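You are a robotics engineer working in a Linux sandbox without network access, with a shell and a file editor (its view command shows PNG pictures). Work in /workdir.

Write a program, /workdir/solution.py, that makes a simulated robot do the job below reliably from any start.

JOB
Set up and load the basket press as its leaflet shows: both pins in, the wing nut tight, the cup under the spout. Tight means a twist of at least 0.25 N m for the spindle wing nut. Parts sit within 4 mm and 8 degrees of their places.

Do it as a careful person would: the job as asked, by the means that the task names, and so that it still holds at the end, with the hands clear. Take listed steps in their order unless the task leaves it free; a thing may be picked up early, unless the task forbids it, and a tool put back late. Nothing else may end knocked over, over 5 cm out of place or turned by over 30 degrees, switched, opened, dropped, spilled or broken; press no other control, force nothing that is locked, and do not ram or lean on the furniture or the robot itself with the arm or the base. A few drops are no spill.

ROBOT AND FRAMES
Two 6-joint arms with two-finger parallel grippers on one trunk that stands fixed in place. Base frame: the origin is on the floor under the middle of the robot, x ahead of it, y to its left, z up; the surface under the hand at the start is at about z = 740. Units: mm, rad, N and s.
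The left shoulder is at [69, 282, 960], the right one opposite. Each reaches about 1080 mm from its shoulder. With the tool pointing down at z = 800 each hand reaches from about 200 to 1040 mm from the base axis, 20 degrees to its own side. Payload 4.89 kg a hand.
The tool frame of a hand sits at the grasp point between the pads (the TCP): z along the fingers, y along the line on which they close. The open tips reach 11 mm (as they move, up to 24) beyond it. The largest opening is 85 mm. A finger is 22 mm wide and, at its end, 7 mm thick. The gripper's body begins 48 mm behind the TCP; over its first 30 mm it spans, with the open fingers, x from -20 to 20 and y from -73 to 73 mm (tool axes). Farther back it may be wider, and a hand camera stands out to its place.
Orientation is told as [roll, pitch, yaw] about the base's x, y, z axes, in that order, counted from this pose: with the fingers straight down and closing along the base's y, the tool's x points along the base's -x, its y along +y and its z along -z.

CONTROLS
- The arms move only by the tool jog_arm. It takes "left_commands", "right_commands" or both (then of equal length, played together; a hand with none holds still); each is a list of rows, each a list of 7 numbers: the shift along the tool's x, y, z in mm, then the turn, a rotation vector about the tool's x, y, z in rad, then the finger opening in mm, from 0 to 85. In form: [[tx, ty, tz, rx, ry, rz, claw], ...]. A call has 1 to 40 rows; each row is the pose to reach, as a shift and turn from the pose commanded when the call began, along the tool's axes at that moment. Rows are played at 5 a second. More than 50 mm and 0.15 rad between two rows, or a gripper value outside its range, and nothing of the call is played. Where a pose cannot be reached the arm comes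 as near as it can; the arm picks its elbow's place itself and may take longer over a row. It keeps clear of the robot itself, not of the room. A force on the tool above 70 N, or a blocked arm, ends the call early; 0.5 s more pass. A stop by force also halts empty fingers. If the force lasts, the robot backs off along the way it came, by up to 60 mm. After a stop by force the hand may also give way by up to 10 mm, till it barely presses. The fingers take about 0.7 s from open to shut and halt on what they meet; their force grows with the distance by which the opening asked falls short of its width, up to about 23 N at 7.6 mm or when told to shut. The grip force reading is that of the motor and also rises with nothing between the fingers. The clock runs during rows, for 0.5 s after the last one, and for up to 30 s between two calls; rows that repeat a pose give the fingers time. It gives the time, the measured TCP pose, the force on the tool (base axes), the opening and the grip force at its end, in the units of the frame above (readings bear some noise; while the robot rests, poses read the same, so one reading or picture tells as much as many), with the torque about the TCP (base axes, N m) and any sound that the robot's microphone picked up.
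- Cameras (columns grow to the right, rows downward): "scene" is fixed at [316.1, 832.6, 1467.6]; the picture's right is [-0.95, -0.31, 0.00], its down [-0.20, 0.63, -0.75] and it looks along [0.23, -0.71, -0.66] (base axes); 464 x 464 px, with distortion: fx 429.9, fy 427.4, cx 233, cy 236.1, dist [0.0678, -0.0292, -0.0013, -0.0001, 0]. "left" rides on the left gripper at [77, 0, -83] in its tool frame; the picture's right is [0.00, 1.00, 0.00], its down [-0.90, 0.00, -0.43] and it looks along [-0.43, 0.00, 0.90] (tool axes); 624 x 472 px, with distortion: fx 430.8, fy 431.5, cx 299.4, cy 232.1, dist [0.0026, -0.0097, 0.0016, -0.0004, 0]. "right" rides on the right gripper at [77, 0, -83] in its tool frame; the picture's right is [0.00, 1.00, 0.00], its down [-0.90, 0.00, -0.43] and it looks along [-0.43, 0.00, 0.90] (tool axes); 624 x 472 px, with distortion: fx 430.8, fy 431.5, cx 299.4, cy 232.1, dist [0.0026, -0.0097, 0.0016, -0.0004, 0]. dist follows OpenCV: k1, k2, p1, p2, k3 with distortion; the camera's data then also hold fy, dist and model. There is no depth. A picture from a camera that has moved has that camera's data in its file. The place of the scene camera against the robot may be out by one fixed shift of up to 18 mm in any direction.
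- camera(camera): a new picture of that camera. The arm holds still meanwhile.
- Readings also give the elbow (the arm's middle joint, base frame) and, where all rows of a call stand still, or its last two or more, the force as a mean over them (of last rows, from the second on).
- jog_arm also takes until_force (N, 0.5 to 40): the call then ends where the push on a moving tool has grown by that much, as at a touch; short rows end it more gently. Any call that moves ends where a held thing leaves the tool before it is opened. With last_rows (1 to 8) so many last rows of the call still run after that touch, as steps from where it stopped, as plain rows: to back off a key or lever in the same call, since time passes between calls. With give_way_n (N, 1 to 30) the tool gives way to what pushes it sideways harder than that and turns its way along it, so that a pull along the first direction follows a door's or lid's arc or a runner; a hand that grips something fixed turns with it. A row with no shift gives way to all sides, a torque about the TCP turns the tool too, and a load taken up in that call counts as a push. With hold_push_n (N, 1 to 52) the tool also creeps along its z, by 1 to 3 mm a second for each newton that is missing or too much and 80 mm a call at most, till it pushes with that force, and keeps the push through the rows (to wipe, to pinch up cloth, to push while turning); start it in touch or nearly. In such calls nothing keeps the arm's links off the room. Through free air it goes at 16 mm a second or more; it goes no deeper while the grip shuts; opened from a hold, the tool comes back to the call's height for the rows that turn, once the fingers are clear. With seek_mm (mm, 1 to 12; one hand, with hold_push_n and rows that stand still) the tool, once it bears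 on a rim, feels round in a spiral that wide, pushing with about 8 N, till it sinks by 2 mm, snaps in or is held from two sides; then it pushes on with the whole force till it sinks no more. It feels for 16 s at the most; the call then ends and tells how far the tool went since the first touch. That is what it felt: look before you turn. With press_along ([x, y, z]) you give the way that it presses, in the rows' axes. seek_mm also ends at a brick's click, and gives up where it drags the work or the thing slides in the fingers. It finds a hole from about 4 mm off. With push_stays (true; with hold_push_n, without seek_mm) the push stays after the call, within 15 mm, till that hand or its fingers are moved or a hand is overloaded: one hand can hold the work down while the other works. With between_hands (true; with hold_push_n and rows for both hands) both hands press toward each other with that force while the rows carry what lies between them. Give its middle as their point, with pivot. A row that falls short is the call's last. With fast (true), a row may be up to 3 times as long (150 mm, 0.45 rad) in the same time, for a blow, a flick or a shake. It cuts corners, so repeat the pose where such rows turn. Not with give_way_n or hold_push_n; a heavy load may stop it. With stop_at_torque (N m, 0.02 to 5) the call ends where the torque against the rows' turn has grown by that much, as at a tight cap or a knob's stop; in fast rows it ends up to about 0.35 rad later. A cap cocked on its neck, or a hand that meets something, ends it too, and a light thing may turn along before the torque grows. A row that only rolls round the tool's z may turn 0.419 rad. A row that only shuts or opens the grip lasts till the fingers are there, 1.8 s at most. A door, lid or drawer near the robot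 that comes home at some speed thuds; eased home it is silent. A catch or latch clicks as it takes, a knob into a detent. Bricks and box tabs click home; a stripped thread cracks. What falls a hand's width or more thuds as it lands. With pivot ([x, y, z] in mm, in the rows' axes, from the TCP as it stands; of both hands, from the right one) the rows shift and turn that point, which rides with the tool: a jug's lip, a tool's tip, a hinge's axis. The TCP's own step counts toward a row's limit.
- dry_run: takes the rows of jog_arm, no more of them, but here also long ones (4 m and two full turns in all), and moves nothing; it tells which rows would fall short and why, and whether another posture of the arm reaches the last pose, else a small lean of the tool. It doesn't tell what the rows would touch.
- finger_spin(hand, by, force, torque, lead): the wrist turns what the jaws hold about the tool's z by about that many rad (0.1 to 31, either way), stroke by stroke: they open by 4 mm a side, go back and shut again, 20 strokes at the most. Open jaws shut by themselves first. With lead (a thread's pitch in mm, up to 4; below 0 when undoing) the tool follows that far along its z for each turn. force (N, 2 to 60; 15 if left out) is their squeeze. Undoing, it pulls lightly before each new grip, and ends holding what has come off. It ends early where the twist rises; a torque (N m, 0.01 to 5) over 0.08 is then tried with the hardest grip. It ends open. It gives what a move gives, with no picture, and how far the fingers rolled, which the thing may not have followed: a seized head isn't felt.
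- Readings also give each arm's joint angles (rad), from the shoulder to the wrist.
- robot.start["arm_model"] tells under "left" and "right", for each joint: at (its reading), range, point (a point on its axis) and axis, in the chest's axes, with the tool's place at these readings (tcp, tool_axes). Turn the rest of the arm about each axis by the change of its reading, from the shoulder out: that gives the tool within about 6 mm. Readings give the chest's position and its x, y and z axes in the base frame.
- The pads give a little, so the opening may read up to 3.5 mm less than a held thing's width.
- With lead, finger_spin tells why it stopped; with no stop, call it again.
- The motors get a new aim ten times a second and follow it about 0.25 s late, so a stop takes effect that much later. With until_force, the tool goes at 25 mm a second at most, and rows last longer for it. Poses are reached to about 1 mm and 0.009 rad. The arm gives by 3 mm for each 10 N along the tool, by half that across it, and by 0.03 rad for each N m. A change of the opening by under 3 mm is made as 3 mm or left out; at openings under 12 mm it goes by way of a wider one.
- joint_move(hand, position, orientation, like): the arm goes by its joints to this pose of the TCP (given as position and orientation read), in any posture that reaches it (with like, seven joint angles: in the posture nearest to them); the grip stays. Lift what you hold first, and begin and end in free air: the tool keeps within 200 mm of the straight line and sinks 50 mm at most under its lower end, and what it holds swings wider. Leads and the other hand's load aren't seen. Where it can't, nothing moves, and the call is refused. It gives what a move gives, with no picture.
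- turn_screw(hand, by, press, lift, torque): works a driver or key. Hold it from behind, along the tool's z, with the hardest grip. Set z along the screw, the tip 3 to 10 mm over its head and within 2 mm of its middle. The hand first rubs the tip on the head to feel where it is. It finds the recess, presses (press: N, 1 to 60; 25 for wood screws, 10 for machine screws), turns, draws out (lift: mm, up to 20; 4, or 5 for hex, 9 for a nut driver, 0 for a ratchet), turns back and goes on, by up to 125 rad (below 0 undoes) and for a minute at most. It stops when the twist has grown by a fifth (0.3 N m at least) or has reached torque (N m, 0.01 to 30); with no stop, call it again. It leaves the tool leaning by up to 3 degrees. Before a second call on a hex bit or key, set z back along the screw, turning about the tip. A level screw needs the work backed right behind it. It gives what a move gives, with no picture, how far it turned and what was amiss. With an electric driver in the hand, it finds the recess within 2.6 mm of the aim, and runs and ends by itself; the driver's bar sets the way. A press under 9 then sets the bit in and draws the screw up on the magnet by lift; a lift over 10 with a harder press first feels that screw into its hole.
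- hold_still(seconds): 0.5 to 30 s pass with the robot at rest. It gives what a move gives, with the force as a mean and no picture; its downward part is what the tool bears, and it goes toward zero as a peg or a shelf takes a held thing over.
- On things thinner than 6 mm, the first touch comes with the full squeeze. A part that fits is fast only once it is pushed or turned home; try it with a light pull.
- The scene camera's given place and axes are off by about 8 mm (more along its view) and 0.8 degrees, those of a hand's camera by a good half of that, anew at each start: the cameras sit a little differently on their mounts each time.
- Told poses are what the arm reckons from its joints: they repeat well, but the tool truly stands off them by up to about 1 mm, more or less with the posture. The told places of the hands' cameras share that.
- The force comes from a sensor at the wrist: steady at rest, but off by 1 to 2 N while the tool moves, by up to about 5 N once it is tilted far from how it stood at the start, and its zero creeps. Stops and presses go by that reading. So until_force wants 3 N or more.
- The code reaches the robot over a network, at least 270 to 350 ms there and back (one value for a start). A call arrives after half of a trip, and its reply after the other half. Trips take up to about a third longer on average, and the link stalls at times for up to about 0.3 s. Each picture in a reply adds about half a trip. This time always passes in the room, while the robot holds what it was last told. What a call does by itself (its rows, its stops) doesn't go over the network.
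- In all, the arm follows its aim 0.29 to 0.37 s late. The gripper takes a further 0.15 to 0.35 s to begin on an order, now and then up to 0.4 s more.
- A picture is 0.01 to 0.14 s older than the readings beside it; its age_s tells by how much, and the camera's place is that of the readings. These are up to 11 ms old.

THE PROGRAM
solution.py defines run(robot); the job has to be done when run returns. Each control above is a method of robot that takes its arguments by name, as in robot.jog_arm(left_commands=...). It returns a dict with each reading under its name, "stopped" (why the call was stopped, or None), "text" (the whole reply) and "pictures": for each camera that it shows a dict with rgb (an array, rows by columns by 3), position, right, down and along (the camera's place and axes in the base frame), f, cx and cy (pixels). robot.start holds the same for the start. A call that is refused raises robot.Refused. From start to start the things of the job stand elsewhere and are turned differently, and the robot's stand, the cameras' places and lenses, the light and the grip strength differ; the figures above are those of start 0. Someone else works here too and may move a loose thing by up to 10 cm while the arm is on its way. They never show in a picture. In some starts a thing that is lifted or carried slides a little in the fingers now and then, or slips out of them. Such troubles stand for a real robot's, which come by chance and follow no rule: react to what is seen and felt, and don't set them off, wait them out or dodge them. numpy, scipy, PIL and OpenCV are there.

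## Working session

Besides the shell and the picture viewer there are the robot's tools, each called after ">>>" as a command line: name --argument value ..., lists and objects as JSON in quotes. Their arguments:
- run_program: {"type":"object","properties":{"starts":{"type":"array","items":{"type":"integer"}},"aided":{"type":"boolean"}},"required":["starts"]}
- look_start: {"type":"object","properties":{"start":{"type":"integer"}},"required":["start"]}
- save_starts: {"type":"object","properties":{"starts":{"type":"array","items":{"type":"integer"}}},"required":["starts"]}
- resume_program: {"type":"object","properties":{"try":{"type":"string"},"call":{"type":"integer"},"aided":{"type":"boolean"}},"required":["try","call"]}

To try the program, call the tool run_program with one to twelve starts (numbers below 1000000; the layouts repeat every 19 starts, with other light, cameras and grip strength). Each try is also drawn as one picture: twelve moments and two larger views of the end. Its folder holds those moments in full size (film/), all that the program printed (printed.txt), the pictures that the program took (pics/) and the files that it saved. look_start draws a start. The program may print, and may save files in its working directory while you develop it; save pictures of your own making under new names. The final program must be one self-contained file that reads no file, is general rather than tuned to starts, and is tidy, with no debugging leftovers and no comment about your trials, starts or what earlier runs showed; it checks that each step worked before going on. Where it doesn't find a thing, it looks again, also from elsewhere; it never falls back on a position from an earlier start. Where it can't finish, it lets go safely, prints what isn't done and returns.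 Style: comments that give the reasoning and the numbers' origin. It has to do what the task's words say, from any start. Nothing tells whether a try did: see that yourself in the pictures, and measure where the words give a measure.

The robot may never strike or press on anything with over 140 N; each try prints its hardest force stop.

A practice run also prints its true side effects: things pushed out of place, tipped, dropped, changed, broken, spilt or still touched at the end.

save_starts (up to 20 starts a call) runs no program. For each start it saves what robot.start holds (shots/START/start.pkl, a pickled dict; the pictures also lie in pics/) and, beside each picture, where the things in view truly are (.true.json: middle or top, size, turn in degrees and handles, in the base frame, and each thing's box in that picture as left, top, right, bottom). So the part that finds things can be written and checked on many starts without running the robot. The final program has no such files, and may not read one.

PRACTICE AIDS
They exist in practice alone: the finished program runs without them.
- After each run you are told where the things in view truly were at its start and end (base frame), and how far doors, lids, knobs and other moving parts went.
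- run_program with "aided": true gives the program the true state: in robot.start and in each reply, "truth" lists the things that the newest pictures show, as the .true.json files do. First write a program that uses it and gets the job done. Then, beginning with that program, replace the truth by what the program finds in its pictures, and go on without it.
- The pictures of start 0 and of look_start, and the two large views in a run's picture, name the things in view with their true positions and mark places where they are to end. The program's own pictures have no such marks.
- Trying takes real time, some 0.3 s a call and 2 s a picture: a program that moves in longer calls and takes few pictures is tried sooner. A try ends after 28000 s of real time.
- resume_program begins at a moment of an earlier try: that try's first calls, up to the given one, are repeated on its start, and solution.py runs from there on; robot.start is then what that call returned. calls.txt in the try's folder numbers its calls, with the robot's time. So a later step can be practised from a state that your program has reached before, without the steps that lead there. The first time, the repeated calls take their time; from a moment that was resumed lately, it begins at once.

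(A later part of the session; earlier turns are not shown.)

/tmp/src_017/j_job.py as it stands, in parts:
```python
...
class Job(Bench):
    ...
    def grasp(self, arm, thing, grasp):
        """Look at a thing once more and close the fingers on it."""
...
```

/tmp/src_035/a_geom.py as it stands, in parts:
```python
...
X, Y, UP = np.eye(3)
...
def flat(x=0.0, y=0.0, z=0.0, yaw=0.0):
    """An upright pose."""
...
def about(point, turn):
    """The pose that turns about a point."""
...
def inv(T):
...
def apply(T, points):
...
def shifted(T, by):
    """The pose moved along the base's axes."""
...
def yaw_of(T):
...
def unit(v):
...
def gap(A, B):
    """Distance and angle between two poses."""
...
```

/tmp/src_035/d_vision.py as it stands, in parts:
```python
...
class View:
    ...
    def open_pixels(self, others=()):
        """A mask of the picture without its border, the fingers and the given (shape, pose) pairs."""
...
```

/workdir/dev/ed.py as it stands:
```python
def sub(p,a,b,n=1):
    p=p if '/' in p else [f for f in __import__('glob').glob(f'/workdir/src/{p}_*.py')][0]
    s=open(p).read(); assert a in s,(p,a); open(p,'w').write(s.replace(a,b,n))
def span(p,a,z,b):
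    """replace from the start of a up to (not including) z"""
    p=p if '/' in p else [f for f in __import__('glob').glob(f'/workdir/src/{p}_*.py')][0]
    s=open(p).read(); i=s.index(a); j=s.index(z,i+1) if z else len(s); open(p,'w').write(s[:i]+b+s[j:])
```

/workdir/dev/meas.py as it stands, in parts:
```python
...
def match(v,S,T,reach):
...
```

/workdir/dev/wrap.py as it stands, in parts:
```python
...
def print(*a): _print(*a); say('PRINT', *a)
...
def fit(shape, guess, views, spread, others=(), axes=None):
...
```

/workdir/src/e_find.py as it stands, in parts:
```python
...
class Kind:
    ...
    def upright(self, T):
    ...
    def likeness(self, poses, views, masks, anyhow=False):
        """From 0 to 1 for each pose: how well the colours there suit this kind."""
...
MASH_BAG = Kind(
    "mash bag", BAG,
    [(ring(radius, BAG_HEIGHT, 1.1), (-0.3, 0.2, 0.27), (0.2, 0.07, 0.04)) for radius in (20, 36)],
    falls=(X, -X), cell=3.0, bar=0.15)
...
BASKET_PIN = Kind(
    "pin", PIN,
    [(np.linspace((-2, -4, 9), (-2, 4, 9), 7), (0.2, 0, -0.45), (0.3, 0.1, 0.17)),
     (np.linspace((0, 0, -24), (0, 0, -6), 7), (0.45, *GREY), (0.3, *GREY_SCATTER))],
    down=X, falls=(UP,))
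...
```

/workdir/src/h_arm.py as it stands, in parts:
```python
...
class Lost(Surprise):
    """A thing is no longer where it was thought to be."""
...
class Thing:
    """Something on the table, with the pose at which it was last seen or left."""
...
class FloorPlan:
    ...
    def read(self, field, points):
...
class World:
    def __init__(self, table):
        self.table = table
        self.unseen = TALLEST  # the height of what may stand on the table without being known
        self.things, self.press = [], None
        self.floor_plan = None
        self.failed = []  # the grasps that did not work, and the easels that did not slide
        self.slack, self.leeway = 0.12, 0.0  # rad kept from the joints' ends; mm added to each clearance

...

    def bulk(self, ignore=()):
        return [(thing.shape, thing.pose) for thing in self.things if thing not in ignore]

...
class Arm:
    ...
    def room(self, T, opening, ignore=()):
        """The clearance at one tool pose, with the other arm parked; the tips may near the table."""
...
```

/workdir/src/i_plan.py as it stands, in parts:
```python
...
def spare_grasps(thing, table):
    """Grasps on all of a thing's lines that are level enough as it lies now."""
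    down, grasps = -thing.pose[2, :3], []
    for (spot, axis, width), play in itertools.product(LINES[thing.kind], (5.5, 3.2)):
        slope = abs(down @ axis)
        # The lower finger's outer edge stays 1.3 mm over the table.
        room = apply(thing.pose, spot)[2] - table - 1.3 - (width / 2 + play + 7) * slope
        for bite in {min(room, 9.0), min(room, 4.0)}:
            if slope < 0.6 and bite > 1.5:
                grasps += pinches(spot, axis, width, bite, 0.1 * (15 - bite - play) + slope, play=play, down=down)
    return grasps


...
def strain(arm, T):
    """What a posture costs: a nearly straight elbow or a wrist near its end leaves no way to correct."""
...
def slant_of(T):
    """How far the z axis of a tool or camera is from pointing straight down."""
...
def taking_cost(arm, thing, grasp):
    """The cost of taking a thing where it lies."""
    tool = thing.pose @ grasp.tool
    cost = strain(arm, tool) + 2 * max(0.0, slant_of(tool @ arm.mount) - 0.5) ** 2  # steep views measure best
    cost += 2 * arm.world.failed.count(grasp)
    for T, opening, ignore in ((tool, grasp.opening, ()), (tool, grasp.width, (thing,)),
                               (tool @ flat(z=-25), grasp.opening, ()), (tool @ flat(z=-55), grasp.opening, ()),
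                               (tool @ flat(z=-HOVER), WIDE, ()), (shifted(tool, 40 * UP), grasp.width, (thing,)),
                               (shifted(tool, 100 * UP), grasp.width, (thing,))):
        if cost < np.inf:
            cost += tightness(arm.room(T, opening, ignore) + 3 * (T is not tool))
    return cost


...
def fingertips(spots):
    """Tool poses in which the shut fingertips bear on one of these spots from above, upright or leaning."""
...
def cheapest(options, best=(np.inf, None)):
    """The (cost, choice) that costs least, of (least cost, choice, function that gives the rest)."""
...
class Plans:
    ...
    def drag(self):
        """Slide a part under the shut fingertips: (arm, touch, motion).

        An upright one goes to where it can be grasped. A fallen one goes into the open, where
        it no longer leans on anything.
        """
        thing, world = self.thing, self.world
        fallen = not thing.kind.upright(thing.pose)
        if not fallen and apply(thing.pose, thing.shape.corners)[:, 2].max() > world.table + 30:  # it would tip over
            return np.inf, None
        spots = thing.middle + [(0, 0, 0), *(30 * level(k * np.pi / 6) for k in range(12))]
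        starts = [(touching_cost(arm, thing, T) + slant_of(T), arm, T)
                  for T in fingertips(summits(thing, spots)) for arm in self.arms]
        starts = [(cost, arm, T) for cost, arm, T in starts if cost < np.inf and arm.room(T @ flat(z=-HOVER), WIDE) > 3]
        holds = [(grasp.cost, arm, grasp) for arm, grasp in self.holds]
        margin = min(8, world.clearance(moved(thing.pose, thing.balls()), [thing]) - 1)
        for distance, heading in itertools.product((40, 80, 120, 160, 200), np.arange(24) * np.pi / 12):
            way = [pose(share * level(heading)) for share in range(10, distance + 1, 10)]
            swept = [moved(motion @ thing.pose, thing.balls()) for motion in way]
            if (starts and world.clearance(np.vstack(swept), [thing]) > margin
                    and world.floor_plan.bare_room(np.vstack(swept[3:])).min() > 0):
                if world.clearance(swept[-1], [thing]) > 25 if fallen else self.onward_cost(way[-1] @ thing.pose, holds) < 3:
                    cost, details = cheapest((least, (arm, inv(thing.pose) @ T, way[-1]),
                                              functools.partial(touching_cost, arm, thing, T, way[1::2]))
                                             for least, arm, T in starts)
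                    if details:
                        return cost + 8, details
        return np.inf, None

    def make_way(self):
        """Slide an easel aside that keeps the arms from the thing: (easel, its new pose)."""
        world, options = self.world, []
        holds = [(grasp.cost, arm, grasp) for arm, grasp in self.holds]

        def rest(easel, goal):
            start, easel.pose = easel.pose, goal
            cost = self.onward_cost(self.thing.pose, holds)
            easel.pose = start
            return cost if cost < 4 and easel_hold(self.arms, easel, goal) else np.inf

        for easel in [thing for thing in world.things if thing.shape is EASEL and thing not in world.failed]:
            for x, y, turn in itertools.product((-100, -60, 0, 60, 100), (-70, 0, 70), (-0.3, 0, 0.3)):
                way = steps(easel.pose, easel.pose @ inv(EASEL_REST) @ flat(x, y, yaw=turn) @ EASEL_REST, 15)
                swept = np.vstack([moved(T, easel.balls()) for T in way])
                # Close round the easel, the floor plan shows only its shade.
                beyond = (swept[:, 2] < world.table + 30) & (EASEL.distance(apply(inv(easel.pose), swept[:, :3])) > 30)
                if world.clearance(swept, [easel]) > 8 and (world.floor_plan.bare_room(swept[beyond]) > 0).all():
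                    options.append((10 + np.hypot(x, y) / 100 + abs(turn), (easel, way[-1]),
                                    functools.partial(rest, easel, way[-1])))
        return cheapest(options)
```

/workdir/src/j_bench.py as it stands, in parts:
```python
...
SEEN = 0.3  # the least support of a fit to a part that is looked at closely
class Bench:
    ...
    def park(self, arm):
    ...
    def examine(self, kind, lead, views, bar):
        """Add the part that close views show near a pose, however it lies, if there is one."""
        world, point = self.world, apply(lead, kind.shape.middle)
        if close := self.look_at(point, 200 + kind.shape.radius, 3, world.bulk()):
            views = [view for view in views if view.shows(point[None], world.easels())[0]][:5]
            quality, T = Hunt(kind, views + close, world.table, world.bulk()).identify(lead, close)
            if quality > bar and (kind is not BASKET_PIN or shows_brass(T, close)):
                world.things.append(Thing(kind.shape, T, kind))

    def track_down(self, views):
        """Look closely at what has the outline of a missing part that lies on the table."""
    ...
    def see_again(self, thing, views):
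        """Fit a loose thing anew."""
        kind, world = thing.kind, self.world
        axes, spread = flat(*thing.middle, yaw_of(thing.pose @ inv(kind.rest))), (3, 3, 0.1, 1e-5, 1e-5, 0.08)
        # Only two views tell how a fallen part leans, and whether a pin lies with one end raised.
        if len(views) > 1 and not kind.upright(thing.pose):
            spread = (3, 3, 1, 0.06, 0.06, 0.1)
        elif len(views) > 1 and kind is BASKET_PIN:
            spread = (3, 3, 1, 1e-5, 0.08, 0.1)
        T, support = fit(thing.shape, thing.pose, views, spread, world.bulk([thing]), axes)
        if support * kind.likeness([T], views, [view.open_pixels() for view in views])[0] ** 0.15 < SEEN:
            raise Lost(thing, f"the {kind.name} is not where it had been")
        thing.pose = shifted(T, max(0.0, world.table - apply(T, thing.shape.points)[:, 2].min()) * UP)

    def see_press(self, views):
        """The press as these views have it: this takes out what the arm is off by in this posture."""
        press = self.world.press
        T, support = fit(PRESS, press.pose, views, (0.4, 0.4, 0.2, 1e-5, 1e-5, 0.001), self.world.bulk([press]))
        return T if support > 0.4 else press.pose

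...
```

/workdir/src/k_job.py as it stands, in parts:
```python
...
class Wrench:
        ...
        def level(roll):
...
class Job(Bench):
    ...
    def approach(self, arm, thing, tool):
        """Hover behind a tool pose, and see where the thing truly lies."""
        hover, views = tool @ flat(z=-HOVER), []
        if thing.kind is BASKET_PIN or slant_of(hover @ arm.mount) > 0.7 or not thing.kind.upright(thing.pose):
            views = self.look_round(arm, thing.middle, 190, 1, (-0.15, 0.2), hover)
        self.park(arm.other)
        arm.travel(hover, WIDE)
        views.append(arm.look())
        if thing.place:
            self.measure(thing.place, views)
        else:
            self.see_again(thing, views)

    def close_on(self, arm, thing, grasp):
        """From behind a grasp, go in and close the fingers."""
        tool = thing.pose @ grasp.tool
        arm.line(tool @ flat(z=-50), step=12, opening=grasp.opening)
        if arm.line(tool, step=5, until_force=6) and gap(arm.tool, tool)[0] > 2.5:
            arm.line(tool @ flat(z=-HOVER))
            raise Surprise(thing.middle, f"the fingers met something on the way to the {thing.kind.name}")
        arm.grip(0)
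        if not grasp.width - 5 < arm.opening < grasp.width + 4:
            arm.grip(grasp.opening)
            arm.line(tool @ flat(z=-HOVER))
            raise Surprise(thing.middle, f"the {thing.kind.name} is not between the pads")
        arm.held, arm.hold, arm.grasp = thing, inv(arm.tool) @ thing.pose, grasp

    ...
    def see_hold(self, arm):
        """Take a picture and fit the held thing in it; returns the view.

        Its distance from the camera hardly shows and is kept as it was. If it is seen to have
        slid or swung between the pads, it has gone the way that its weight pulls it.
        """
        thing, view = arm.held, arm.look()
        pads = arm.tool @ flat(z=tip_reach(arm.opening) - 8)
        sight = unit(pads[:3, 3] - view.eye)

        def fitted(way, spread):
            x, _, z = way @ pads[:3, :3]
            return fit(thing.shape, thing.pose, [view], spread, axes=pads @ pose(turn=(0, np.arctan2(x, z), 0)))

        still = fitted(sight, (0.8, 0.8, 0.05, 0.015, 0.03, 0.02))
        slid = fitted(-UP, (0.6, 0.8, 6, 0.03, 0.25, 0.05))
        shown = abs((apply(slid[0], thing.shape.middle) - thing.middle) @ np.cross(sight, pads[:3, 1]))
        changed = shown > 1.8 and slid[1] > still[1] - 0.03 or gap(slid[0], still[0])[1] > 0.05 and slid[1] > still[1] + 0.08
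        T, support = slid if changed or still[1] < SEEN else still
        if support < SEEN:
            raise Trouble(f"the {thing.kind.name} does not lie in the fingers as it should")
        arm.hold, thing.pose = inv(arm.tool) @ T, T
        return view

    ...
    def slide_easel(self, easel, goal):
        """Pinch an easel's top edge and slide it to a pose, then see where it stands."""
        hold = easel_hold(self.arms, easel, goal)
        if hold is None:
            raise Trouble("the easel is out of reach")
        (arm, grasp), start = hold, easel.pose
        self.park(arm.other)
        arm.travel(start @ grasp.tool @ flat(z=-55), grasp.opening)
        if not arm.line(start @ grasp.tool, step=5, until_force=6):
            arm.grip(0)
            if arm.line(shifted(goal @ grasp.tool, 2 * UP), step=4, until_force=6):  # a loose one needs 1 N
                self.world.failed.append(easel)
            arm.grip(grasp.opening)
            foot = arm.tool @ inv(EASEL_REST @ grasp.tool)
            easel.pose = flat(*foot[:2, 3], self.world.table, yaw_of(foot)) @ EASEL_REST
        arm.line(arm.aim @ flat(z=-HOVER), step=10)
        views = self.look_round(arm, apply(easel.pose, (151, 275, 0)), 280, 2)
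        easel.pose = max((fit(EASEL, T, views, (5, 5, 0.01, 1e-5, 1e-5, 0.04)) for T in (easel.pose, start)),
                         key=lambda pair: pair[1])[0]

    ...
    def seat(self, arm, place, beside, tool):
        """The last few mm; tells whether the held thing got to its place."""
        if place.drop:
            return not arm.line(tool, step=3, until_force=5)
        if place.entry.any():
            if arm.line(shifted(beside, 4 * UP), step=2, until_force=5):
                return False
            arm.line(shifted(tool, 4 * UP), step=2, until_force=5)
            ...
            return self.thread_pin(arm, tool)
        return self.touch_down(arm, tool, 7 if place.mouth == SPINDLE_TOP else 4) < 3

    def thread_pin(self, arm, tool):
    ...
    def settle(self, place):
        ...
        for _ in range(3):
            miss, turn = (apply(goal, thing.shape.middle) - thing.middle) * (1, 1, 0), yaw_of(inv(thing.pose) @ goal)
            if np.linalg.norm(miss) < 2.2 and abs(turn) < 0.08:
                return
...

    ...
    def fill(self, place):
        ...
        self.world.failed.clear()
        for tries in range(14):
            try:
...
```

```bash
cd /workdir; cp -r src /tmp/src_036; cat > /tmp/e1.py <<'E'
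exec(open('/workdir/dev/ed.py').read())
span('j','        axes, spread = flat(*thing.middle, yaw_of(thing.pose @ inv(kind.rest))), (3, 3','    def see_press','''        axes, spread = flat(*thing.middle, yaw_of(thing.pose @ inv(kind.rest))), [3, 3, 0.1, 1e-5, 1e-5, 0.08]
        # Only two views tell how a fallen part leans, and whether a pin lies with one end raised.
        if len(views) > 1 and not kind.upright(thing.pose):
            spread[2:] = 1, 0.06, 0.06, 0.1
        elif len(views) > 1 and kind is BASKET_PIN:
            spread[2:] = 1, 1e-5, 0.08, 0.1
        guesses = [thing.pose]
        if kind is BASKET_PIN:  # one wide search may end on the gleam or the shadow that run along it
            guesses, spread[1] = [shifted(thing.pose, y * axes[:3, 1]) for y in range(-6, 7, 2)], 0.7
        poses, supports = zip(*(fit(thing.shape, T, views, spread, world.bulk([thing]), axes) for T in guesses))
        likenesses = kind.likeness(poses, views, [view.open_pixels() for view in views])
        best = np.argmax(supports * likenesses ** 0.5)
        if supports[best] * likenesses[best] ** 0.15 < SEEN:
            raise Lost(thing, f"the {kind.name} is not where it had been")
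        thing.pose = world.raised(thing.shape, poses[best])

''')
sub('j','world.things.append(Thing(kind.shape, T, kind))\n\n    def track_down','world.things.append(Thing(kind.shape, world.raised(kind.shape, T), kind))\n\n    def track_down')
sub('h','''    def bulk(self, ignore=()):''','''    def raised(self, shape, T):
        """A fitted pose, moved up as far as the shape would reach into the table there."""
        return shifted(T, max(0.0, self.table - apply(T, shape.points)[:, 2].min()) * UP)

    def bulk(self, ignore=()):''')
sub('h','''        self.failed = []  # the grasps that did not work, and the easels that did not slide''','''        self.failed, self.fixed = [], []  # the grasps that did not work, and the easels that did not slide''')
sub('k','self.world.failed.append(easel)','self.world.fixed.append(easel)')
sub('i','thing not in world.failed]','thing not in world.fixed]')
sub('i','    cost += 2 * arm.world.failed.count(grasp)\n','    cost += 2 * sum(np.less(gap(grasp.tool, failed.tool), (3, 0.1)).all() for failed in arm.world.failed)\n')
sub('i','0.1 * (15 - bite - play) + slope, play=play','4 / bite + 0.1 * (5.5 - play) + slope, play=play')
sub('k','for tries in range(14):','for tries in range(20):')
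sub('i','''        spots = thing.middle + [(0, 0, 0), *(30 * level(k * np.pi / 6) for k in range(12))]
''','''        spots = [thing.middle, apply(thing.pose, thing.shape.solids[0].corners.mean(0)),  # of a pin, that is its head
                 *(thing.middle + 30 * level(k * np.pi / 6) for k in range(12))]
''')
sub('k','else 4) < 3\n','else 4) < 4.5\n')
E
python /tmp/e1.py; python /tmp/n1.py 2>&1 | tail -8; grep -n "mash bag" runs/036_start203/trace.txt | cut -c1-200 | sed -n 1,60p
```

```text
drag (np.float64(8.129999999999999), (<__main__.Arm object at 0x7f3e12e6d550>, array([[ -0.12,   0.01,   0.99, -32.48],
       [ -0.88,   0.46,  -0.12,  -6.82],
       [ -0.46,  -0.89,  -0.04,   7.35],
       [  0.  ,   0.  ,   0.  ,   1.  ]]), array([[  1.  ,   0.  ,   0.  , -20.  ],
       [  0.  ,   1.  ,   0.  ,  34.64],
       [  0.  ,   0.  ,   1.  ,   0.  ],
       [  0.  ,   0.  ,   0.  ,   1.  ]]))) 2.3507156372070312
make_way (inf, None) 0.32939863204956055
5:[50 144s] find mash bag [((0.32), ([428., 247., 766.]), 0), ((0.32), ([479., 74., 766.]), 0)]
27:[74 241s] fit mash bag 5v sup 0.44 moved [ 0.56 -0.32 -0. ] [ 0. -0. -1.19]
29:[74 241s] fit mash bag 5v sup 0.46 moved [ 0.06 -0.36 -0. ] [-0. 0. -0.85]
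84:[149 475s] fit mash bag 5v sup 0.45 moved [-0.87 0.04 0. ] [-0. 0. 1.41]
86:[149 475s] fit mash bag 5v sup 0.45 moved [ 0.09 0.18 -0.01] [-0. 0. 0.02]
128:[192 596s] fit mash bag 5v sup 0.43 moved [0.51 0.37 0. ] [-0. 0. -0.04]
130:[192 596s] fit mash bag 5v sup 0.40 moved [ 0.03 0.33 -0. ] [-0. 0. 0.48]
270:[317 953s] fit mash bag 5v sup 0.41 moved [-0.15 -0.05 0. ] [-0. 0. 0.03]
272:[317 953s] fit mash bag 5v sup 0.43 moved [-0.11 -0.11 -0. ] [-0. 0. 0.11]
300:[354 1080s] fit mash bag 5v sup 0.42 moved [-0.11 -0.18 0. ] [-0. 0. 0.14]
302:[354 1080s] fit mash bag 5v sup 0.43 moved [ 0.01 0.09 -0. ] [0. 0. 0.2]
338:[397 1222s] fit mash bag 5v sup 0.43 moved [0.03 0.05 0.01] [-0. 0. 0.06]
340:[397 1222s] fit mash bag 5v sup 0.43 moved [-0.06 -0.1 -0. ] [-0. 0. -0.23]
393:[426 1313s] ===== 4 back mash bag real 1945s
394:[426 1313s] choose back mash bag: bring at [428. 247. 766.] left w46 cost 0.47 lean 12 G [24.5 27.09 54.72] [ 120.95 -120.95 12.71] (2.6s)
395:[428 1322s] fit mash bag 1v sup 0.62 moved [ 0.11 -0.18 -0. ] [ 0. -0. 0.8]
397:[433 1332s] fit mash bag 1v sup 0.68 moved [ 0.31 -0.19 -0.28] [ 0.17 0.01 -0.02]
398:[433 1332s] fit mash bag 1v sup 0.69 moved [ 0.41 -0.14 -0.59] [-0.79 -1.31 0.15]
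402:[436 1339s] INJECTED mash bag 8 [573. 199. 968.]
403:[436 1339s] PRINT back mash bag: the mash bag was dropped on purpose
404:[448 1385s] fit mash bag 5v sup 0.42 moved [ 0.43 -0.26 -0.01] [ 0. -0. -0.62]
408:[448 1385s] climb mash bag 5v 7643 spots score 0.35 [616.73 284.08 763.52] (2.5s)
409:[455 1413s] climb mash bag 8v 4942 spots score 0.39 [616.7 283.62 763.76] (3.6s)
410:[455 1413s] identify mash bag q 0.40 [616.83 283.69 764.17] tilt 88 (4.3s)
411:[455 1413s] examine mash bag [616.73 284.08 763.52] missing 0 last [607.39 309.34 788.09] [ 63.1 67.06 -54.56] ERR [-0.2 0.7 0.2] TRUE [617.0, 283.0, 764.0] yaw 13.0 tilt 90 (5.9s)
413:[455 1413s] choose back mash bag: bring at [479. 73. 766.] left w46 cost 0.47 lean 12 G [ 24.5 -27.09 54.72] [-120.95 -120.95 -12.71] (1.3s)
414:[457 1424s] fit mash bag 1v sup 0.57 moved [-0.53 0.05 -0. ] [ 0. -0. 1.05]
416:[462 1434s] fit mash bag 1v sup 0.62 moved [ 0.6 0.16 -0.08] [-0.18 -0.34 -0.22]
417:[462 1434s] fit mash bag 1v sup 0.65 moved [ 0.8 0.12 -0.54] [-0.59 -0.99 -0.03]
420:[464 1438s] INJECTED mash bag 0 [479. 74. 856.]
421:[464 1438s] PRINT back mash bag: the mash bag was dropped on purpose
430:[476 1482s] fit mash bag 5v sup 0.39 moved [ 0.74 0.16 -0.11] [0.66 1.61 1.25]
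432:[476 1482s] climb mash bag 5v 8578 spots score 0.35 [493.87 62.26 766.78] (2.3s)
433:[482 1505s] climb mash bag 8v 5869 spots score 0.46 [493.92 62.02 766.59] (4.0s)
434:[482 1505s] identify mash bag q 0.51 [493.67 61.53 766.17] tilt 0 (4.8s)
435:[482 1505s] examine mash bag [493.87 62.26 766.78] missing 0 last [470.54 51.16 740.17] [ 0. 0. 24.16] ERR [0.7 0.5 0.2] TRUE [493.0, 61.0, 766.0] yaw -65.0 tilt 0 (6.8s)
437:[482 1505s] choose back mash bag: bring at [494. 62. 766.] left w46 cost 0.47 lean 12 G [24.5 27.09 54.72] [120.95 120.95 -12.71] (1.5s)
438:[484 1518s] fit mash bag 1v sup 0.57 moved [-0.21 0.14 -0. ] [ 0. -0. 0.87]
440:[489 1527s] fit mash bag 1v sup 0.70 moved [ 0.43 -0.16 0.49] [-0.48 -0.27 -0.07]
441:[489 1527s] fit mash bag 1v sup 0.73 moved [ 0.74 -0.8 0.52] [-3.04 -1.69 0.05]
444:[491 1532s] fit mash bag 1v sup 0.73 moved [-0.16 0.26 -0.4 ] [ 0.56 -0.07 -0.11]
445:[491 1532s] fit mash bag 1v sup 0.75 moved [-0.27 0.19 -1.09] [ 1.01 0.03 -0.18]
448:[494 1538s] fit mash bag 1v sup 0.64 moved [ 0.1 0.18 -0.27] [ 0.3 -0.21 -0.27]
449:[494 1538s] fit mash bag 1v sup 0.65 moved [ 0.04 0.92 -0.25] [ 3.4 0.03 -0.11]
452:[496 1543s] seat back mash bag True (0.0s)
454:[500 1548s] fit mash bag 1v sup 0.53 moved [ 1.2 -1.21 0.13] [0. 0.01 1.55]
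455:[500 1548s] fit mash bag 1v sup 0.69 moved [ 0.89 -0.66 0.12] [-0. 0.01 3.33]
456:[500 1548s] fit mash bag 1v sup 0.71 moved [ 0.99 -1.31 0.17] [-0. 0. 1.39]
457:[500 1548s] fit mash bag 1v sup 0.54 moved [-1.28 -1.1 0.09] [ 0. -0.01 1.26]
458:[500 1548s] fit mash bag 1v sup 0.63 moved [-1.44 -0.93 0.07] [ 0.01 -0.01 2.11]
459:[500 1548s] fit mash bag 1v sup 0.72 moved [-1.81 -1.4 0.15] [-0. -0.01 1.65]
460:[500 1548s] fit mash bag 1v sup 0.76 moved [1.1 0.94 1.05] [-0.99 -0.47 7.05]
461:[500 1548s] fit mash bag 1v sup 0.75 moved [ 1.06 -0.14 1.31] [-1.08 -0.46 4.18]
462:[500 1548s] fit mash bag 1v sup 0.77 moved [ 1.05 -0.95 1.64] [-0.98 -0.38 1.38]
463:[500 1548s] fit mash bag 1v sup 0.75 moved [-1.64 0.78 0.9 ] [-0.92 -1.52 7.15]
464:[500 1548s] fit mash bag 1v sup 0.75 moved [-1.72 -0.28 1.11] [-0.94 -1.37 4.24]
465:[500 1548s] fit mash bag 1v sup 0.77 moved [-1.85 -1.12 1.45] [-0.87 -0.81 1.47]
466:[500 1548s] measure back mash bag [ 0.8 -2.23 0.23] [-0. -0.01 4.51] err 0.8mm 4.5deg ERR [ 0.3 0.1 -0.1] TRUE [711.0, 110.0, 832.0] yaw -86.0 tilt 0 (0.6s)
467:[500 1548s] sits back mash bag True (0.6s)
468:[501 1550s] ===== 5 front mash bag real 2176s
```

```bash
cd /workdir; cat > /tmp/s3.py <<'E'
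import glob,re,numpy as np
np.set_printoptions(precision=1,suppress=True)
n=0
for f in sorted(glob.glob('/workdir/runs/0[23]*/trace.txt')):
    L=open(f).read().split('\n')
    for k,(z,a,b,c) in enumerate(zip(L,L[1:],L[2:],L[3:])):
        R=r'\[(\d+) \d+s\] fit (mash bag) 1v sup ([\d.]+) moved \[(.*?)\] \[(.*?)\]'
        m,o=re.match(R,a),re.match(R,b)
        if m and o and m[1]==o[1] and not (re.match(R,c) and re.match(R,c)[1]==m[1]) and not (re.match(R,z) and re.match(R,z)[1]==m[1]):
            n+=1; d=np.array(o[4].split(),float); t=np.array(o[5].split(),float); d0=np.array(m[4].split(),float)
            if np.linalg.norm(d)>2 or np.linalg.norm(t)>5: print(f.split('/')[3],m[1],m[3],o[3],d0,d,t,'|',next((l[:110] for l in L[k+3:k+14] if 'PRINT' in l or 'seat' in l),''))
print(n)
E
python /tmp/s3.py
```

```text
020_start65 165 0.66 0.69 [ 0.7 -1.5  0.1] [ 0.7 -2.1  2.1] [-0.1 -0.   2.5] | 
020_start65 184 0.72 0.79 [ 2.7 -0.1  0.2] [2.2 0.2 1.9] [-0.1  3.9 -1.5] | 
020_start67 191 0.61 0.66 [-1.6  1.  -0. ] [-2.1  1.5  2.3] [-0.1 -0.5  0.7] | 
020_start67 200 0.64 0.73 [ 0.3 -0.9 -0.4] [ 0.3 -0.8 -2.6] [-0.  -0.7  0.7] | [201 585s] PRINT front mash bag: the mash bag slipped out of the fingers
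020_start69 185 0.71 0.72 [ 0.  -0.  -0.1] [0.7 1.3 2.1] [ 4.8 -0.1 -1.1] | [187 570s] seat back mash bag True (0.0s)
020_start69 210 0.74 0.76 [-0.9  1.4  0.1] [-1.1  1.6  1.2] [0.4 0.5 2.1] | 
020_start70 186 0.60 0.66 [-2.4 -0.8  0.1] [-2.6 -0.8  2.1] [-0.1 -0.7  0.4] | 
020_start70 205 0.68 0.72 [1.9 0.  0.1] [ 1.3 -0.2  1.9] [-1.3  3.3  0.6] | 
020_start71 233 0.64 0.66 [ 0.5 -0.3  0.1] [ 0.6 -1.1  1.6] [-4.7  0.1  0.8] | [238 728s] seat back mash bag True (0.0s)
020_start71 242 0.63 0.71 [-1.1  1.8 -0.1] [-1.6  2.7  1.9] [-0.2 -0.6  1.9] | 
020_start71 255 0.68 0.72 [-0.2 -0.1  0.2] [-0.3 -1.   1.9] [-3.9 -0.4 -0.7] | [257 768s] seat front mash bag True (0.0s)
020_start71 261 0.70 0.77 [1.4 2.1 0.1] [1.5 2.7 1.7] [-0.8  0.5 -0.4] | [269 796s] PRINT back board: the half-moon board is not between the pads
020_start74 202 0.62 0.67 [-0.6  1.5  0.1] [-0.7  2.   2.6] [-0.3 -0.1 -0.9] | 
020_start74 222 0.76 0.79 [2.5 0.6 0.1] [1.9 0.5 1.4] [-1.1  3.8  0.5] | 
020_start75 289 0.72 0.78 [ 2.6 -0.8  0. ] [ 2.3 -1.1  0.9] [1.6 3.2 1.8] | 
020_start77 243 0.70 0.74 [-2.7  0.4 -0. ] [-3.4  0.8  1.5] [-0.8  0.3  1.1] | 
020_start77 263 0.71 0.73 [-1.5  0.   0.1] [-1.5  0.2  1.4] [ 0.2 -0.2 -0.5] | 
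020_start78 202 0.61 0.64 [2.5 0.1 0. ] [2.5 0.2 1.1] [-0.8  2.4 -0.5] | 
020_start78 212 0.51 0.54 [ 0.3 -0.6  0.7] [-1.6 -0.9  2.2] [-4.5  0.1 -2.8] | [213 593s] PRINT front mash bag: the mash bag cannot be set down as it is held
020_start81 185 0.62 0.65 [-0.8 -1.9 -0.1] [-0.5 -3.  -0.7] [-0.1 -0.9 -1.7] | 
020_start81 220 0.67 0.72 [-1.2  0.1 -0.3] [-1.4  0.7 -2.2] [ 2.5  0.4 -1. ] | 
020_start81 264 0.64 0.73 [-1.   0.3 -0.2] [-1.4  1.5 -2.4] [ 4.9  0.3 -1.2] | 
020_start81 281 0.69 0.74 [-0.8 -0.  -0.4] [-0.9  0.4 -1.9] [ 1.6  0.2 -0.4] | 
020_start81 308 0.69 0.73 [-1.   0.4 -0.2] [-1.2  1.1 -1.7] [ 3.8  0.2 -0.8] | 
020_start81 327 0.67 0.72 [-1.4  0.1  0.1] [-1.8  0.9  1. ] [4.3 0.9 1.1] | [332 849s] seat front mash bag False (0.0s)
020_start81 352 0.70 0.75 [-1.   0.1 -0.3] [-1.2  0.6 -1.8] [ 2.3  0.2 -0.7] | 
020_start81 387 0.70 0.71 [0.1 0.2 0.1] [-0.3  0.9  1.8] [3.9 0.4 0.7] | [392 978s] seat front mash bag False (0.0s)
020_start81 396 0.67 0.73 [-1.3  0.1 -0.3] [-1.5  0.8 -2.4] [ 2.9  0.3 -1.1] | 
020_start81 415 0.69 0.73 [-0.9  0.2  0.1] [-1.3  0.8  1.4] [3.7 0.7 1.2] | [420 1049s] seat front mash bag False (0.0s)
020_start81 440 0.69 0.72 [-1.3  0.1 -0.3] [-1.5  0.7 -1.9] [ 2.4  0.4 -1. ] | 
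020_start81 484 0.71 0.73 [-1.4  0.1 -0.3] [-1.6  0.6 -1.7] [ 2.1  0.5 -1. ] | 
020_start81 503 0.67 0.72 [-0.8  0.6  0.1] [-1.2  1.3  1.6] [5.2 0.7 1.1] | [508 1249s] seat front mash bag False (0.0s)
020_start81 528 0.68 0.73 [-1.4  0.1 -0.3] [-1.6  0.8 -2.4] [ 2.8  0.4 -1.2] | 
020_start81 547 0.68 0.73 [-1.2  0.3  0.2] [-1.7  1.   1.7] [4.5 0.8 1.1] | [552 1349s] seat front mash bag False (0.0s)
020_start81 572 0.69 0.75 [-0.7  0.4 -0.2] [-1.   1.3 -1.9] [ 4.2  0.2 -0.9] | 
020_start81 591 0.70 0.73 [-1.2  0.5  0.1] [-1.5  0.9  1.2] [3.6 0.7 1.1] | [596 1450s] seat front mash bag False (0.0s)
020_start81 616 0.68 0.74 [-0.9  0.3 -0.2] [-1.1  1.1 -2. ] [ 3.5  0.2 -0.9] | 
020_start81 660 0.69 0.74 [-1.1  0.1 -0.3] [-1.3  0.8 -2. ] [ 2.8  0.3 -0.9] | 
020_start81 687 0.71 0.73 [0.1 0.3 0.1] [-0.4  1.   1.9] [4.  0.4 0.7] | [692 1664s] seat front mash bag False (0.0s)
020_start81 704 0.71 0.74 [-1.1  0.2 -0.2] [-1.2  0.6 -1.5] [ 2.3  0.2 -0.8] | 
020_start81 723 0.66 0.71 [-0.9  0.4  0.1] [-1.5  1.2  1.6] [4.9 0.8 1.4] | [728 1750s] seat front mash bag False (0.0s)
020_start81 748 0.68 0.73 [-1.2  0.2 -0.2] [-1.4  0.9 -2. ] [ 3.2  0.3 -1.1] | 
020_start81 767 0.67 0.73 [-1.2  0.5  0.1] [-1.6  1.1  1.2] [4.7 0.9 1.2] | [772 1851s] seat front mash bag False (0.0s)
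020_start81 792 0.66 0.73 [-1.1  0.3 -0.2] [-1.4  1.4 -2.3] [ 4.5  0.3 -1.1] | [797 1907s] PRINT Not done: front mash bag, back board, front board, first block, second block, thrust plate, 
020_start82 259 0.64 0.68 [-2.4 -0.5  0.2] [-2.6 -0.5  1.9] [-0.8  0.1  0.5] | 
020_start82 278 0.59 0.74 [ 2.6  1.7 -0.1] [3.3 2.9 2.7] [-0.6 -0.1 -2.3] | 
026_start108 205 0.63 0.71 [-0.2  0.8 -0.3] [-0.5  1.8  0.5] [ 6.8 -0.2  0.9] | [210 593s] seat front mash bag True (0.0s)
026_start97 182 0.65 0.70 [ 1.   0.5 -0.6] [ 1.4  0.8 -2.5] [ 2.9 -0.5  1.4] | [187 535s] seat front mash bag False (0.0s)
026_start99 172 0.60 0.64 [ 0.7  1.1 -0.1] [0.8 1.8 0.6] [ 6.4 -0.9  0.4] | [177 490s] seat front mash bag True (0.0s)
031_start100 202 0.71 0.74 [ 0.5  0.8 -0.1] [0.4 1.6 1.4] [ 5.5 -0.5  0.1] | [207 596s] seat front mash bag True (0.0s)
033_start103 256 0.11 0.12 [ 0.   0.  -0.1] [ 0.6  1.1 -6. ] [-0.  -1.8 -2.4] | [256 785s] PRINT front mash bag: the mash bag does not lie in the fingers as it should
033_start109 214 0.69 0.73 [-0.1 -0.8 -0.1] [ 0.1 -1.5  1.2] [-5.5  0.1  0.9] | [219 648s] seat back mash bag True (0.0s)
035_start111 164 0.60 0.65 [-0.7 -0.1  0.2] [-1.1 -1.1  2. ] [-4.6  0.5 -0.6] | [169 464s] seat front mash bag True (0.0s)
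035_start116 219 0.60 0.65 [ 0.9 -0.5  0.6] [ 0.7 -0.   3.4] [ 0.9 -2.5  0.8] | [226 661s] seat front mash bag True (0.0s)
035_start116 224 0.64 0.65 [ 0.6 -0.1  0.1] [0.9 0.1 1.9] [ 0.9 -0.3  1. ] | [226 661s] seat front mash bag True (0.0s)
035_start119 197 0.69 0.70 [ 0.7 -0.5  0.2] [0.3 0.6 2.7] [ 2.1 -0.3  0.4] | [202 574s] seat front mash bag True (0.0s)
035_start122 222 0.61 0.67 [ 0.1  0.6 -0.5] [-0.3  0.4 -2.4] [-0.1  0.4  0.3] | [229 666s] seat front mash bag True (0.0s)
036_start200 437 0.73 0.75 [ 1.2  0.4 -0. ] [1.5 0.9 1.1] [ 3.6 -0.7 -1.6] | [442 1459s] seat back mash bag True (0.0s)
036_start202 287 0.70 0.73 [-0.3 -0.4  0.2] [-0.2 -1.2  2. ] [-4.6  0.2  0.3] | [292 915s] seat back mash bag True (0.0s)
036_start203 510 0.52 0.63 [-0.  -0.2 -0.1] [1.6 0.6 0.9] [ 2.5 -9.7 -0. ] | [512 1576s] PRINT front mash bag: the mash bag was dropped on purpose
036_start203 543 0.59 0.72 [-0.2 -0.2 -0.2] [ 1.2  0.3 -0.2] [ 1.5 -7.3 -0.1] | [545 1678s] PRINT front mash bag: the mash bag was dropped on purpose
036_start203 576 0.54 0.67 [ 0.  -0.1 -0.1] [1.6 0.3 1.1] [ 1.4 -9.3 -0.3] | [586 1806s] PRINT front mash bag: the mash bag is not between the pads
036_start203 638 0.52 0.65 [-0.1  0.  -0.1] [1.6 0.3 0.6] [ 0.3 -9.5 -0.9] | [641 1989s] PRINT front mash bag: the mash bag was dropped on purpose
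036_start206 405 0.63 0.65 [-0.3  0.3 -0.5] [-0.2  1.2 -2. ] [ 4.8 -0.1 -0.3] | [410 1247s] seat front mash bag True (0.0s)
036_start207 368 0.63 0.71 [ 0.1 -1.1 -0.1] [-0.1 -1.7  0.3] [-6.  -0.2 -0.8] | [373 1168s] seat front mash bag True (0.0s)
036_start208 318 0.45 0.55 [-0.  -0.3  0. ] [-0.5 -0.5 -2.2] [ 0.4  3.5 -1.6] | [328 1125s] PRINT back mash bag: the mash bag is not between the pads
036_start208 320 0.51 0.54 [-0.2 -0.4 -0.6] [ 2.2  3.  -2.2] [3.9 3.3 9.8] | [328 1125s] PRINT back mash bag: the mash bag is not between the pads
036_start208 331 0.46 0.60 [ 0.1 -0.6  0.1] [ 1.5 -0.6  1.3] [ -0.3 -10.4   1.5] | [335 1147s] PRINT back mash bag: the mash bag could not be stood upright
036_start208 420 0.44 0.59 [ 0.1 -0.  -0. ] [ 0.3 -0.2 -3.4] [ 1.5 -0.8 -0.2] | [430 1432s] PRINT front mash bag: the mash bag is not between the pads
036_start208 422 0.49 0.49 [ 0.1  0.1 -0.7] [-3.9 -4.8 -1.6] [  2.5   1.6 -12.1] | [430 1432s] PRINT front mash bag: the mash bag is not between the pads
036_start208 433 0.42 0.53 [-0.  -0.1 -0. ] [-1.7 -0.  -4.8] [-0.  10.4 -0. ] | [437 1455s] PRINT front mash bag: the mash bag could not be stood upright
036_start208 483 0.33 0.57 [-0.1  0.2 -0.1] [ 1.  -0.3 -5.2] [-0.2 -8.1  0.6] | [486 1620s] PRINT front mash bag: the mash bag was dropped on purpose
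036_start208 519 0.60 0.65 [-0.2 -0.1 -0.2] [-1.1 -0.5 -3.6] [ 0.   7.2 -0.9] | 
036_start208 521 0.62 0.63 [ 0.7 -0.2 -0.7] [ 4.  -3.9 -1.2] [-3.4 -5.  11.8] | 
036_start210 534 0.60 0.65 [ 1.2  0.7 -0. ] [ 1.9  0.3 -0.7] [-2.  -2.2  0.7] | 
036_start210 536 0.63 0.72 [ 1.8  1.1 -0.1] [2.  2.  0.9] [ 7.1 -1.  -1.1] | 
036_start210 552 0.56 0.67 [1.8 1.  0.1] [ 1.7  2.6 -0.6] [ 7.3 -0.9  1.3] | 
487
```

```bash
cd /workdir; cat > /tmp/s4.py <<'E'
import pickle,numpy as np
for run,calls in (('026_start108',[205]),('026_start99',[172]),('031_start100',[202]),('033_start109',[214]),('035_start111',[164]),('036_start207',[368]),('036_start203',[510,576]),('036_start208',[318,320,331,483,519,521]),('036_start210',[534,536,552])):
    s,L=pickle.load(open(f'/workdir/runs/{run}/log.pkl','rb'))
    for c in calls:
        n,k,rep=L[c-1]
        print(run,c,n,[(t['centre'],t['yaw'],t.get('tilt')) for t in (rep.get('truth') or []) if 'bag' in t['name'] and t['centre'][2]>800], np.round(np.degrees(rep[k['camera']+'_orientation'])) if k['camera']+'_orientation' in rep else '')
E
python /tmp/s4.py
```

```text
026_start108 205 camera [] 
026_start99 172 camera [] 
031_start100 202 camera [] 
033_start109 214 camera [([712.0, 109.0, 981.0], -90.0, 0)] 
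035_start111 164 camera [([657.0, 59.0, 979.0], 89.0, 0), ([709.0, 61.0, 832.0], -89.0, 0)] 
036_start207 368 camera [([659.0, 61.0, 832.0], -88.0, 0), ([608.0, 58.0, 980.0], 92.0, 1)] 
036_start203 510 camera [([711.0, 110.0, 832.0], -86.0, 0), ([617.0, 283.0, 854.0], 13.0, 90)] 
036_start203 576 camera [([711.0, 110.0, 832.0], -86.0, 0), ([627.0, 256.0, 854.0], 8.0, 90)] 
036_start208 318 camera [([642.0, 243.0, 854.0], 173.0, 90)] 
036_start208 320 camera [([610.0, -164.0, 957.0], -112.0, 28)] 
036_start208 331 camera [([567.0, 158.0, 844.0], 179.0, 90)] 
036_start208 483 camera [([531.0, 159.0, 854.0], 179.0, 90), ([662.0, -40.0, 832.0], -91.0, 0)] 
036_start208 519 camera [([612.0, 119.0, 854.0], 179.0, 90), ([662.0, -40.0, 832.0], -91.0, 0)] 
036_start208 521 camera [([458.0, 161.0, 1034.0], 88.0, 30), ([662.0, -40.0, 832.0], -91.0, 0)] 
036_start210 534 camera [([398.0, 89.0, 856.0], -63.0, 0), ([660.0, -40.0, 832.0], -89.0, 0)] 
036_start210 536 camera [([611.0, -37.0, 980.0], 88.0, 0), ([660.0, -40.0, 832.0], -89.0, 0)] 
036_start210 552 camera [([531.0, 162.0, 845.0], -91.0, 7), ([660.0, -40.0, 832.0], -89.0, 0)] 
```

```bash
cd /workdir; cat > /tmp/e2.py <<'E'
exec(open('/workdir/dev/ed.py').read())
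sub('k','''        changed = shown > 1.8 and slid[1] > still[1] - 0.03 or gap(slid[0], still[0])[1] > 0.05 and slid[1] > still[1] + 0.08
''','''        gain = slid[1] - still[1] - 0.15 * (thing.kind is MASH_BAG)  # its lumps always let a freer fit do better
        changed = shown > 1.8 and gain > -0.03 or gap(slid[0], still[0])[1] > 0.05 and gain > 0.08
''')
sub('k','''        if not grasp.width - 5 < arm.opening < grasp.width + 4:''','''        if not -5 < arm.opening - grasp.width < (8 if thing.kind is MASH_BAG else 4):  # a bag bulges''')
span('k','            miss, turn = (apply(goal, thing.shape.middle)','            self.park(arm.other)\n            start = thing.pose','''            miss, turn = (apply(goal, thing.shape.middle) - thing.middle)[:2], yaw_of(inv(thing.pose) @ goal)
            if np.linalg.norm(miss) < 2.2 and abs(turn) < 0.08:
                return
            # It turns about the spindle, and so the better the farther out it is pushed. Between 30 mm from
            # the spindle and the edge of its top, the hand may find room.
            options, top = [], thing.shape.solids[0].corners[thing.shape.corners[:, 2] == thing.shape.high[2]]
            for reach in np.linspace(30, top[:, 0].max() - 6, 3):
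                spot, end = (apply(T, (reach, 0, thing.shape.high[2])) for T in (thing.pose, goal))
                way = (end - spot) * (1, 1, 0)
                motion = shifted(about(spot, turn * UP), way + 1.5 * unit(way))  # arm and rubber give by 1.5 mm
                options += [(strain(arm, T) + 2 * slant_of(T) + 2 * (50 - reach) * abs(turn), (arm, T, motion),
                             functools.partial(touching_cost, arm, thing, T, [motion]))
                            for T in fingertips([spot]) for arm in self.arms]
            touch = cheapest(options)[1]
            if touch is None:
                return
            arm, tool, motion = touch
''')
sub('k','thing.shape.solids[0].corners[thing.shape.corners','thing.shape.corners[thing.shape.corners')
E
python /tmp/e2.py; cat dev/x_inject.py; cat dev/build.py; grep -n "board" runs/036_start204/trace.txt | grep -v "\] fit\|\] find\|\] climb\|see_again" | cut -c1-200 | tail -30; cat dev/x_nudge.py
```

```text
# dev only: let go of carried parts at random, to exercise the recovery
_RNG = []; _take0, _send0, _fill0, _aim0 = Job.take, Arm.send, Job.fill, Job.aim_beside_twin; _N = {}; _T0 = _time.time()
def x_take(job, arm, thing, grasp):
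    if not _RNG: _RNG.append(np.random.default_rng(int(abs(arm.lens.offset[0, 3]) * 1e5)))
    _take0(job, arm, thing, grasp)
    rng = _RNG[0]
    arm.drop_at = int(rng.integers(0, 9) * (rng.random() < 0.6)) if rng.random() < (P_DROP if not _N.get('step') else 0.1) else None
def x_send(arm, poses, opening=None, **o):
    k = getattr(arm, 'drop_at', None); poses = list(poses)
    if k is None or not arm.held or len(poses) < 6: return _send0(arm, poses, opening, **o)
    arm.drop_at = None; k = min(k, len(poses) - 5); _N['step'] = 1
    if k: _send0(arm, poses[:k])
    thing, arm.held = arm.held, None; at = thing.middle.round()
    _send0(arm, poses[k:k + 4] if k else [arm.aim] * 3, min(WIDE, arm.grasp.width + 6)); _send0(arm, [arm.aim] * 2, 0)
    say('INJECTED', thing.kind.name, k, at)
    raise Lost(thing, f"the {thing.kind.name} was dropped on purpose")
class TimeUp(BaseException): pass
_choose0 = Job.choose
def x_choose(job, place):
    if _time.time() - _T0 > LIMIT: raise Stuck('TIME UP')
    try: return _choose0(job, place)
    except Surprise:
        _N['no'] = _N.get('no', 0) + 1
        pickle.dump(dump_state(job), open(f"nograsp{STATE['calls']}.pkl", 'wb'))
        if _N['no'] > 1: raise Stuck('no grasp, twice')
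        raise
def x_fill(job, place):
    _N.clear()
    try: _fill0(job, place)
    except Stuck as e:
        if place.kind not in (BASKET_PIN, WING_NUT) or 'TIME' in str(e): raise
        print('FAILED', place.name, e)
def x_aim(job, place, again):
    _aim0(job, place, again)
    if place.name == 'back board' and _RNG[0].random() < 0.5:
        place.variants = [place.variants[0] @ flat(yaw=_RNG[0].choice([-0.19, 0.19]))]; say('TURNED on purpose')
Job.take, Arm.send, Job.fill, Job.choose, Job.aim_beside_twin = x_take, x_send, x_fill, x_choose, x_aim
P_DROP, LIMIT = 0.55, 3000
import sys,glob,base64,zlib,argparse,os
p=argparse.ArgumentParser(); p.add_argument('--last',type=int,default=99); p.add_argument('--resume'); p.add_argument('--first',type=int,default=0)
p.add_argument('--verbose',action='store_true'); p.add_argument('--final',action='store_true'); p.add_argument('--nolog',action='store_true'); p.add_argument('--extra'); a=p.parse_args()
s=''.join(open(f).read() for f in sorted(glob.glob('/workdir/src/[a-z]_*.py')))
if not a.final:
    R=''
    if a.resume:
        import pickle
        b=open(f'/workdir/runs/{a.resume}/state{a.first}.pkl','rb').read(); R=base64.b64encode(zlib.compress(b)).decode(); print('resume at call',pickle.loads(b)['calls'])
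    s+=f'\n\nFIRST={a.first}; LAST={a.last}; VERBOSE={a.verbose}; KEEP={not a.nolog}\nRESUME={R!r}\n'+open('/workdir/dev/wrap.py').read()
    if a.extra: s+=open(a.extra).read()
compile(s,'solution.py','exec'); open('/workdir/solution.py','w').write(s)
407:[396 1196s] ===== 6 back board real 1799s
409:[396 1196s] choose back board: bring at [ 504. -140. 747.] left w48 cost 0.47 lean 12 G [ 25. -27.65 25.38] [-120.95 -120.95 -12.71] (2.7s)
417:[406 1222s] INJECTED half-moon board 4 [ 539. -121. 873.]
418:[406 1222s] PRINT back board: the half-moon board was dropped on purpose
431:[425 1284s] identify half-moon board q 0.68 [627.3 -58.29 747.07] tilt 0 (3.8s)
432:[425 1284s] examine half-moon board [627.89 -57.64 747.69] missing 0 last [649.06 -71.65 740.07] [ 0. 0. 148.46] ERR [0.3 0.7 0.1] TRUE [627.0, -59.0, 747.0] yaw -121.0 tilt 180 (5.9s)
435:[425 1284s] choose back board: bring at [408. 3. 747.] left w48 cost 0.47 lean 12 G [25. 27.65 25.38] [ 120.95 -120.95 12.71] (1.6s)
450:[440 1329s] seat back board True (0.0s)
464:[444 1334s] measure back board [-0.01 1.24 0.16] [ 0.01 0.01 -9.8 ] err 3.1mm 9.8deg ERR [ 0.7 0.5 -0.3] TRUE [710.0, 107.0, 865.0] yaw -100.0 tilt 0 (0.6s)
478:[448 1345s] measure back board [-0.04 1.2 0.23] [ 0.14 0.07 -9.86] err 3.2mm 9.9deg ERR [ 0.7 0.4 -0.2] TRUE [710.0, 107.0, 865.0] yaw -100.0 tilt 0 (1.3s)
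479:[448 1345s] sits back board False (2.2s)
495:[454 1364s] measure back board [0.44 2.02 0.23] [ 0.15 0.06 -9.03] err 2.0mm 9.0deg ERR [ 0.3 0.6 -0.2] TRUE [711.0, 108.0, 865.0] yaw -99.0 tilt 0 (0.7s)
509:[458 1374s] measure back board [ 0.43 1.99 -0.06] [ 0.22 -0.07 -9.17] err 2.1mm 9.2deg ERR [ 0.2 0.5 -0.5] TRUE [711.0, 108.0, 865.0] yaw -99.0 tilt 0 (1.4s)
510:[458 1374s] sits back board False (2.4s)
526:[464 1396s] measure back board [0.56 2. 0.11] [ 0.23 -0.05 -9.04] err 2.1mm 9.0deg ERR [ 0.4 0.6 -0.3] TRUE [711.0, 108.0, 865.0] yaw -99.0 tilt 0 (0.7s)
540:[468 1406s] measure back board [0.51 1.97 0.11] [ 0.2 -0.13 -9.14] err 2.1mm 9.1deg ERR [ 0.3 0.5 -0.3] TRUE [711.0, 108.0, 865.0] yaw -99.0 tilt 0 (1.4s)
541:[468 1406s] sits back board False (2.3s)
557:[474 1428s] measure back board [0.62 2.05 0.13] [ 0.2 -0.13 -8.88] err 1.9mm 8.9deg ERR [ 0.4 0.7 -0.3] TRUE [711.0, 108.0, 865.0] yaw -99.0 tilt 0 (0.7s)
571:[478 1438s] measure back board [ 0.55 1.97 -0.05] [ 0.26 -0.21 -9.17] err 2.1mm 9.2deg ERR [ 0.3 0.5 -0.4] TRUE [711.0, 108.0, 865.0] yaw -99.0 tilt 0 (1.3s)
572:[478 1438s] sits back board False (2.3s)
573:[479 1441s] ===== 7 front board real 2057s
574:[479 1441s] choose front board: bring at [627. -58. 747.] left w48 cost 0.47 lean 12 G [25. 27.65 25.38] [ 120.95 -120.95 12.71] (0.5s)
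589:[493 1470s] seat front board True (0.0s)
603:[497 1475s] measure front board [1.53 1.53 0.04] [ 0. -0. -4.61] err 1.5mm 4.6deg ERR [ 0.6 0.2 -0.4] TRUE [658.0, 111.0, 865.0] yaw -95.0 tilt 180 (0.8s)
604:[497 1475s] sits front board True (0.8s)
620:[503 1494s] measure front board [1.23 1.43 0.18] [-0.01 0.01 -4.32] err 1.3mm 4.3deg ERR [ 0.9 1.1 -0.3] TRUE [658.0, 110.0, 865.0] yaw -94.0 tilt 180 (0.7s)
621:[503 1494s] sits front board True (0.7s)
770:[701 1995s] PRINT Not done: back board

_real_fill = Job.fill
def x_fill(job, place):
    w = job.world; QUIET[0] = True
    _real_fill(job, place); thing = place.thing
    arm = min(job.arms, key=lambda a: gap(a.tool, thing.pose)[0])
    top = BAG_HEIGHT if place.kind is MASH_BAG else BOARD_HEIGHT
    tests = [(0, 6, (0, 4, 0)), (0, 6, (0, -4, 0)), (0, 12, (0, 4, 0)), (0, 12, (0, -4, 0)), (0, 8, (3, 0, 0)), (0, 8, (-3, 0, 0)), (30, 8, (0, 2, 0.08)), (30, 8, (0, -2, -0.08))]
    for op, push, (dx, dy, da) in tests[::1 if job.places.index(place) == 4 else 2]:
        opts = [thing.pose @ flat(x, 0, top, h) @ TOOL_DOWN @ pose(turn=(0, lean, 0)) @ pose((11 * np.sign(lean), 0, -tip_reach(op))) for x in (26, 30) for h in (0, np.pi) for lean in (0, 0.15, -0.15, 0.3, -0.3)]
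        T = max(opts, key=lambda T: min(arm.room(T, op, [thing]), 6) - slant_of(T) - strain(arm, T)); say('room', arm.room(T, op, [thing]), slant_of(T))
        arm.travel(T @ flat(z=-HOVER - 20), WIDE); a = job.measure(place, [arm.look()]); t0 = truth_of(thing)[-48:]
        arm.grip(op); arm.line(shifted(T, 80 * UP), step=12); arm.line(shifted(T, 12 * UP), step=12); arm.line(shifted(T, -5 * UP), step=3, until_force=4)
        F = thing.pose @ flat(x=25.35); S = arm.aim; E = F @ flat(dx, dy, 0, da) @ inv(F) @ S
        arm.send([S] * 3 + steps(S, E, 0.7) + [E] * 4, hold_push_n=push, press_along=arm.downward()); f = arm.force; got = (inv(F) @ arm.tool @ inv(S) @ F)
        arm.rise(3, 8, 20, 40, 60, 80); arm.travel(T @ flat(z=-HOVER - 20), WIDE); b = job.measure(place, [arm.look()])
        D = inv(a @ flat(x=25.35)) @ b @ flat(x=25.35)
        print(place.name, op, push, (dx, dy, da), 'tool', got[:3, 3], 'moved', D[:2, 3], round(yaw_of(D), 3), 'F', f, t0[-40:], truth_of(thing)[-48:-7])
Job.fill = x_fill
```

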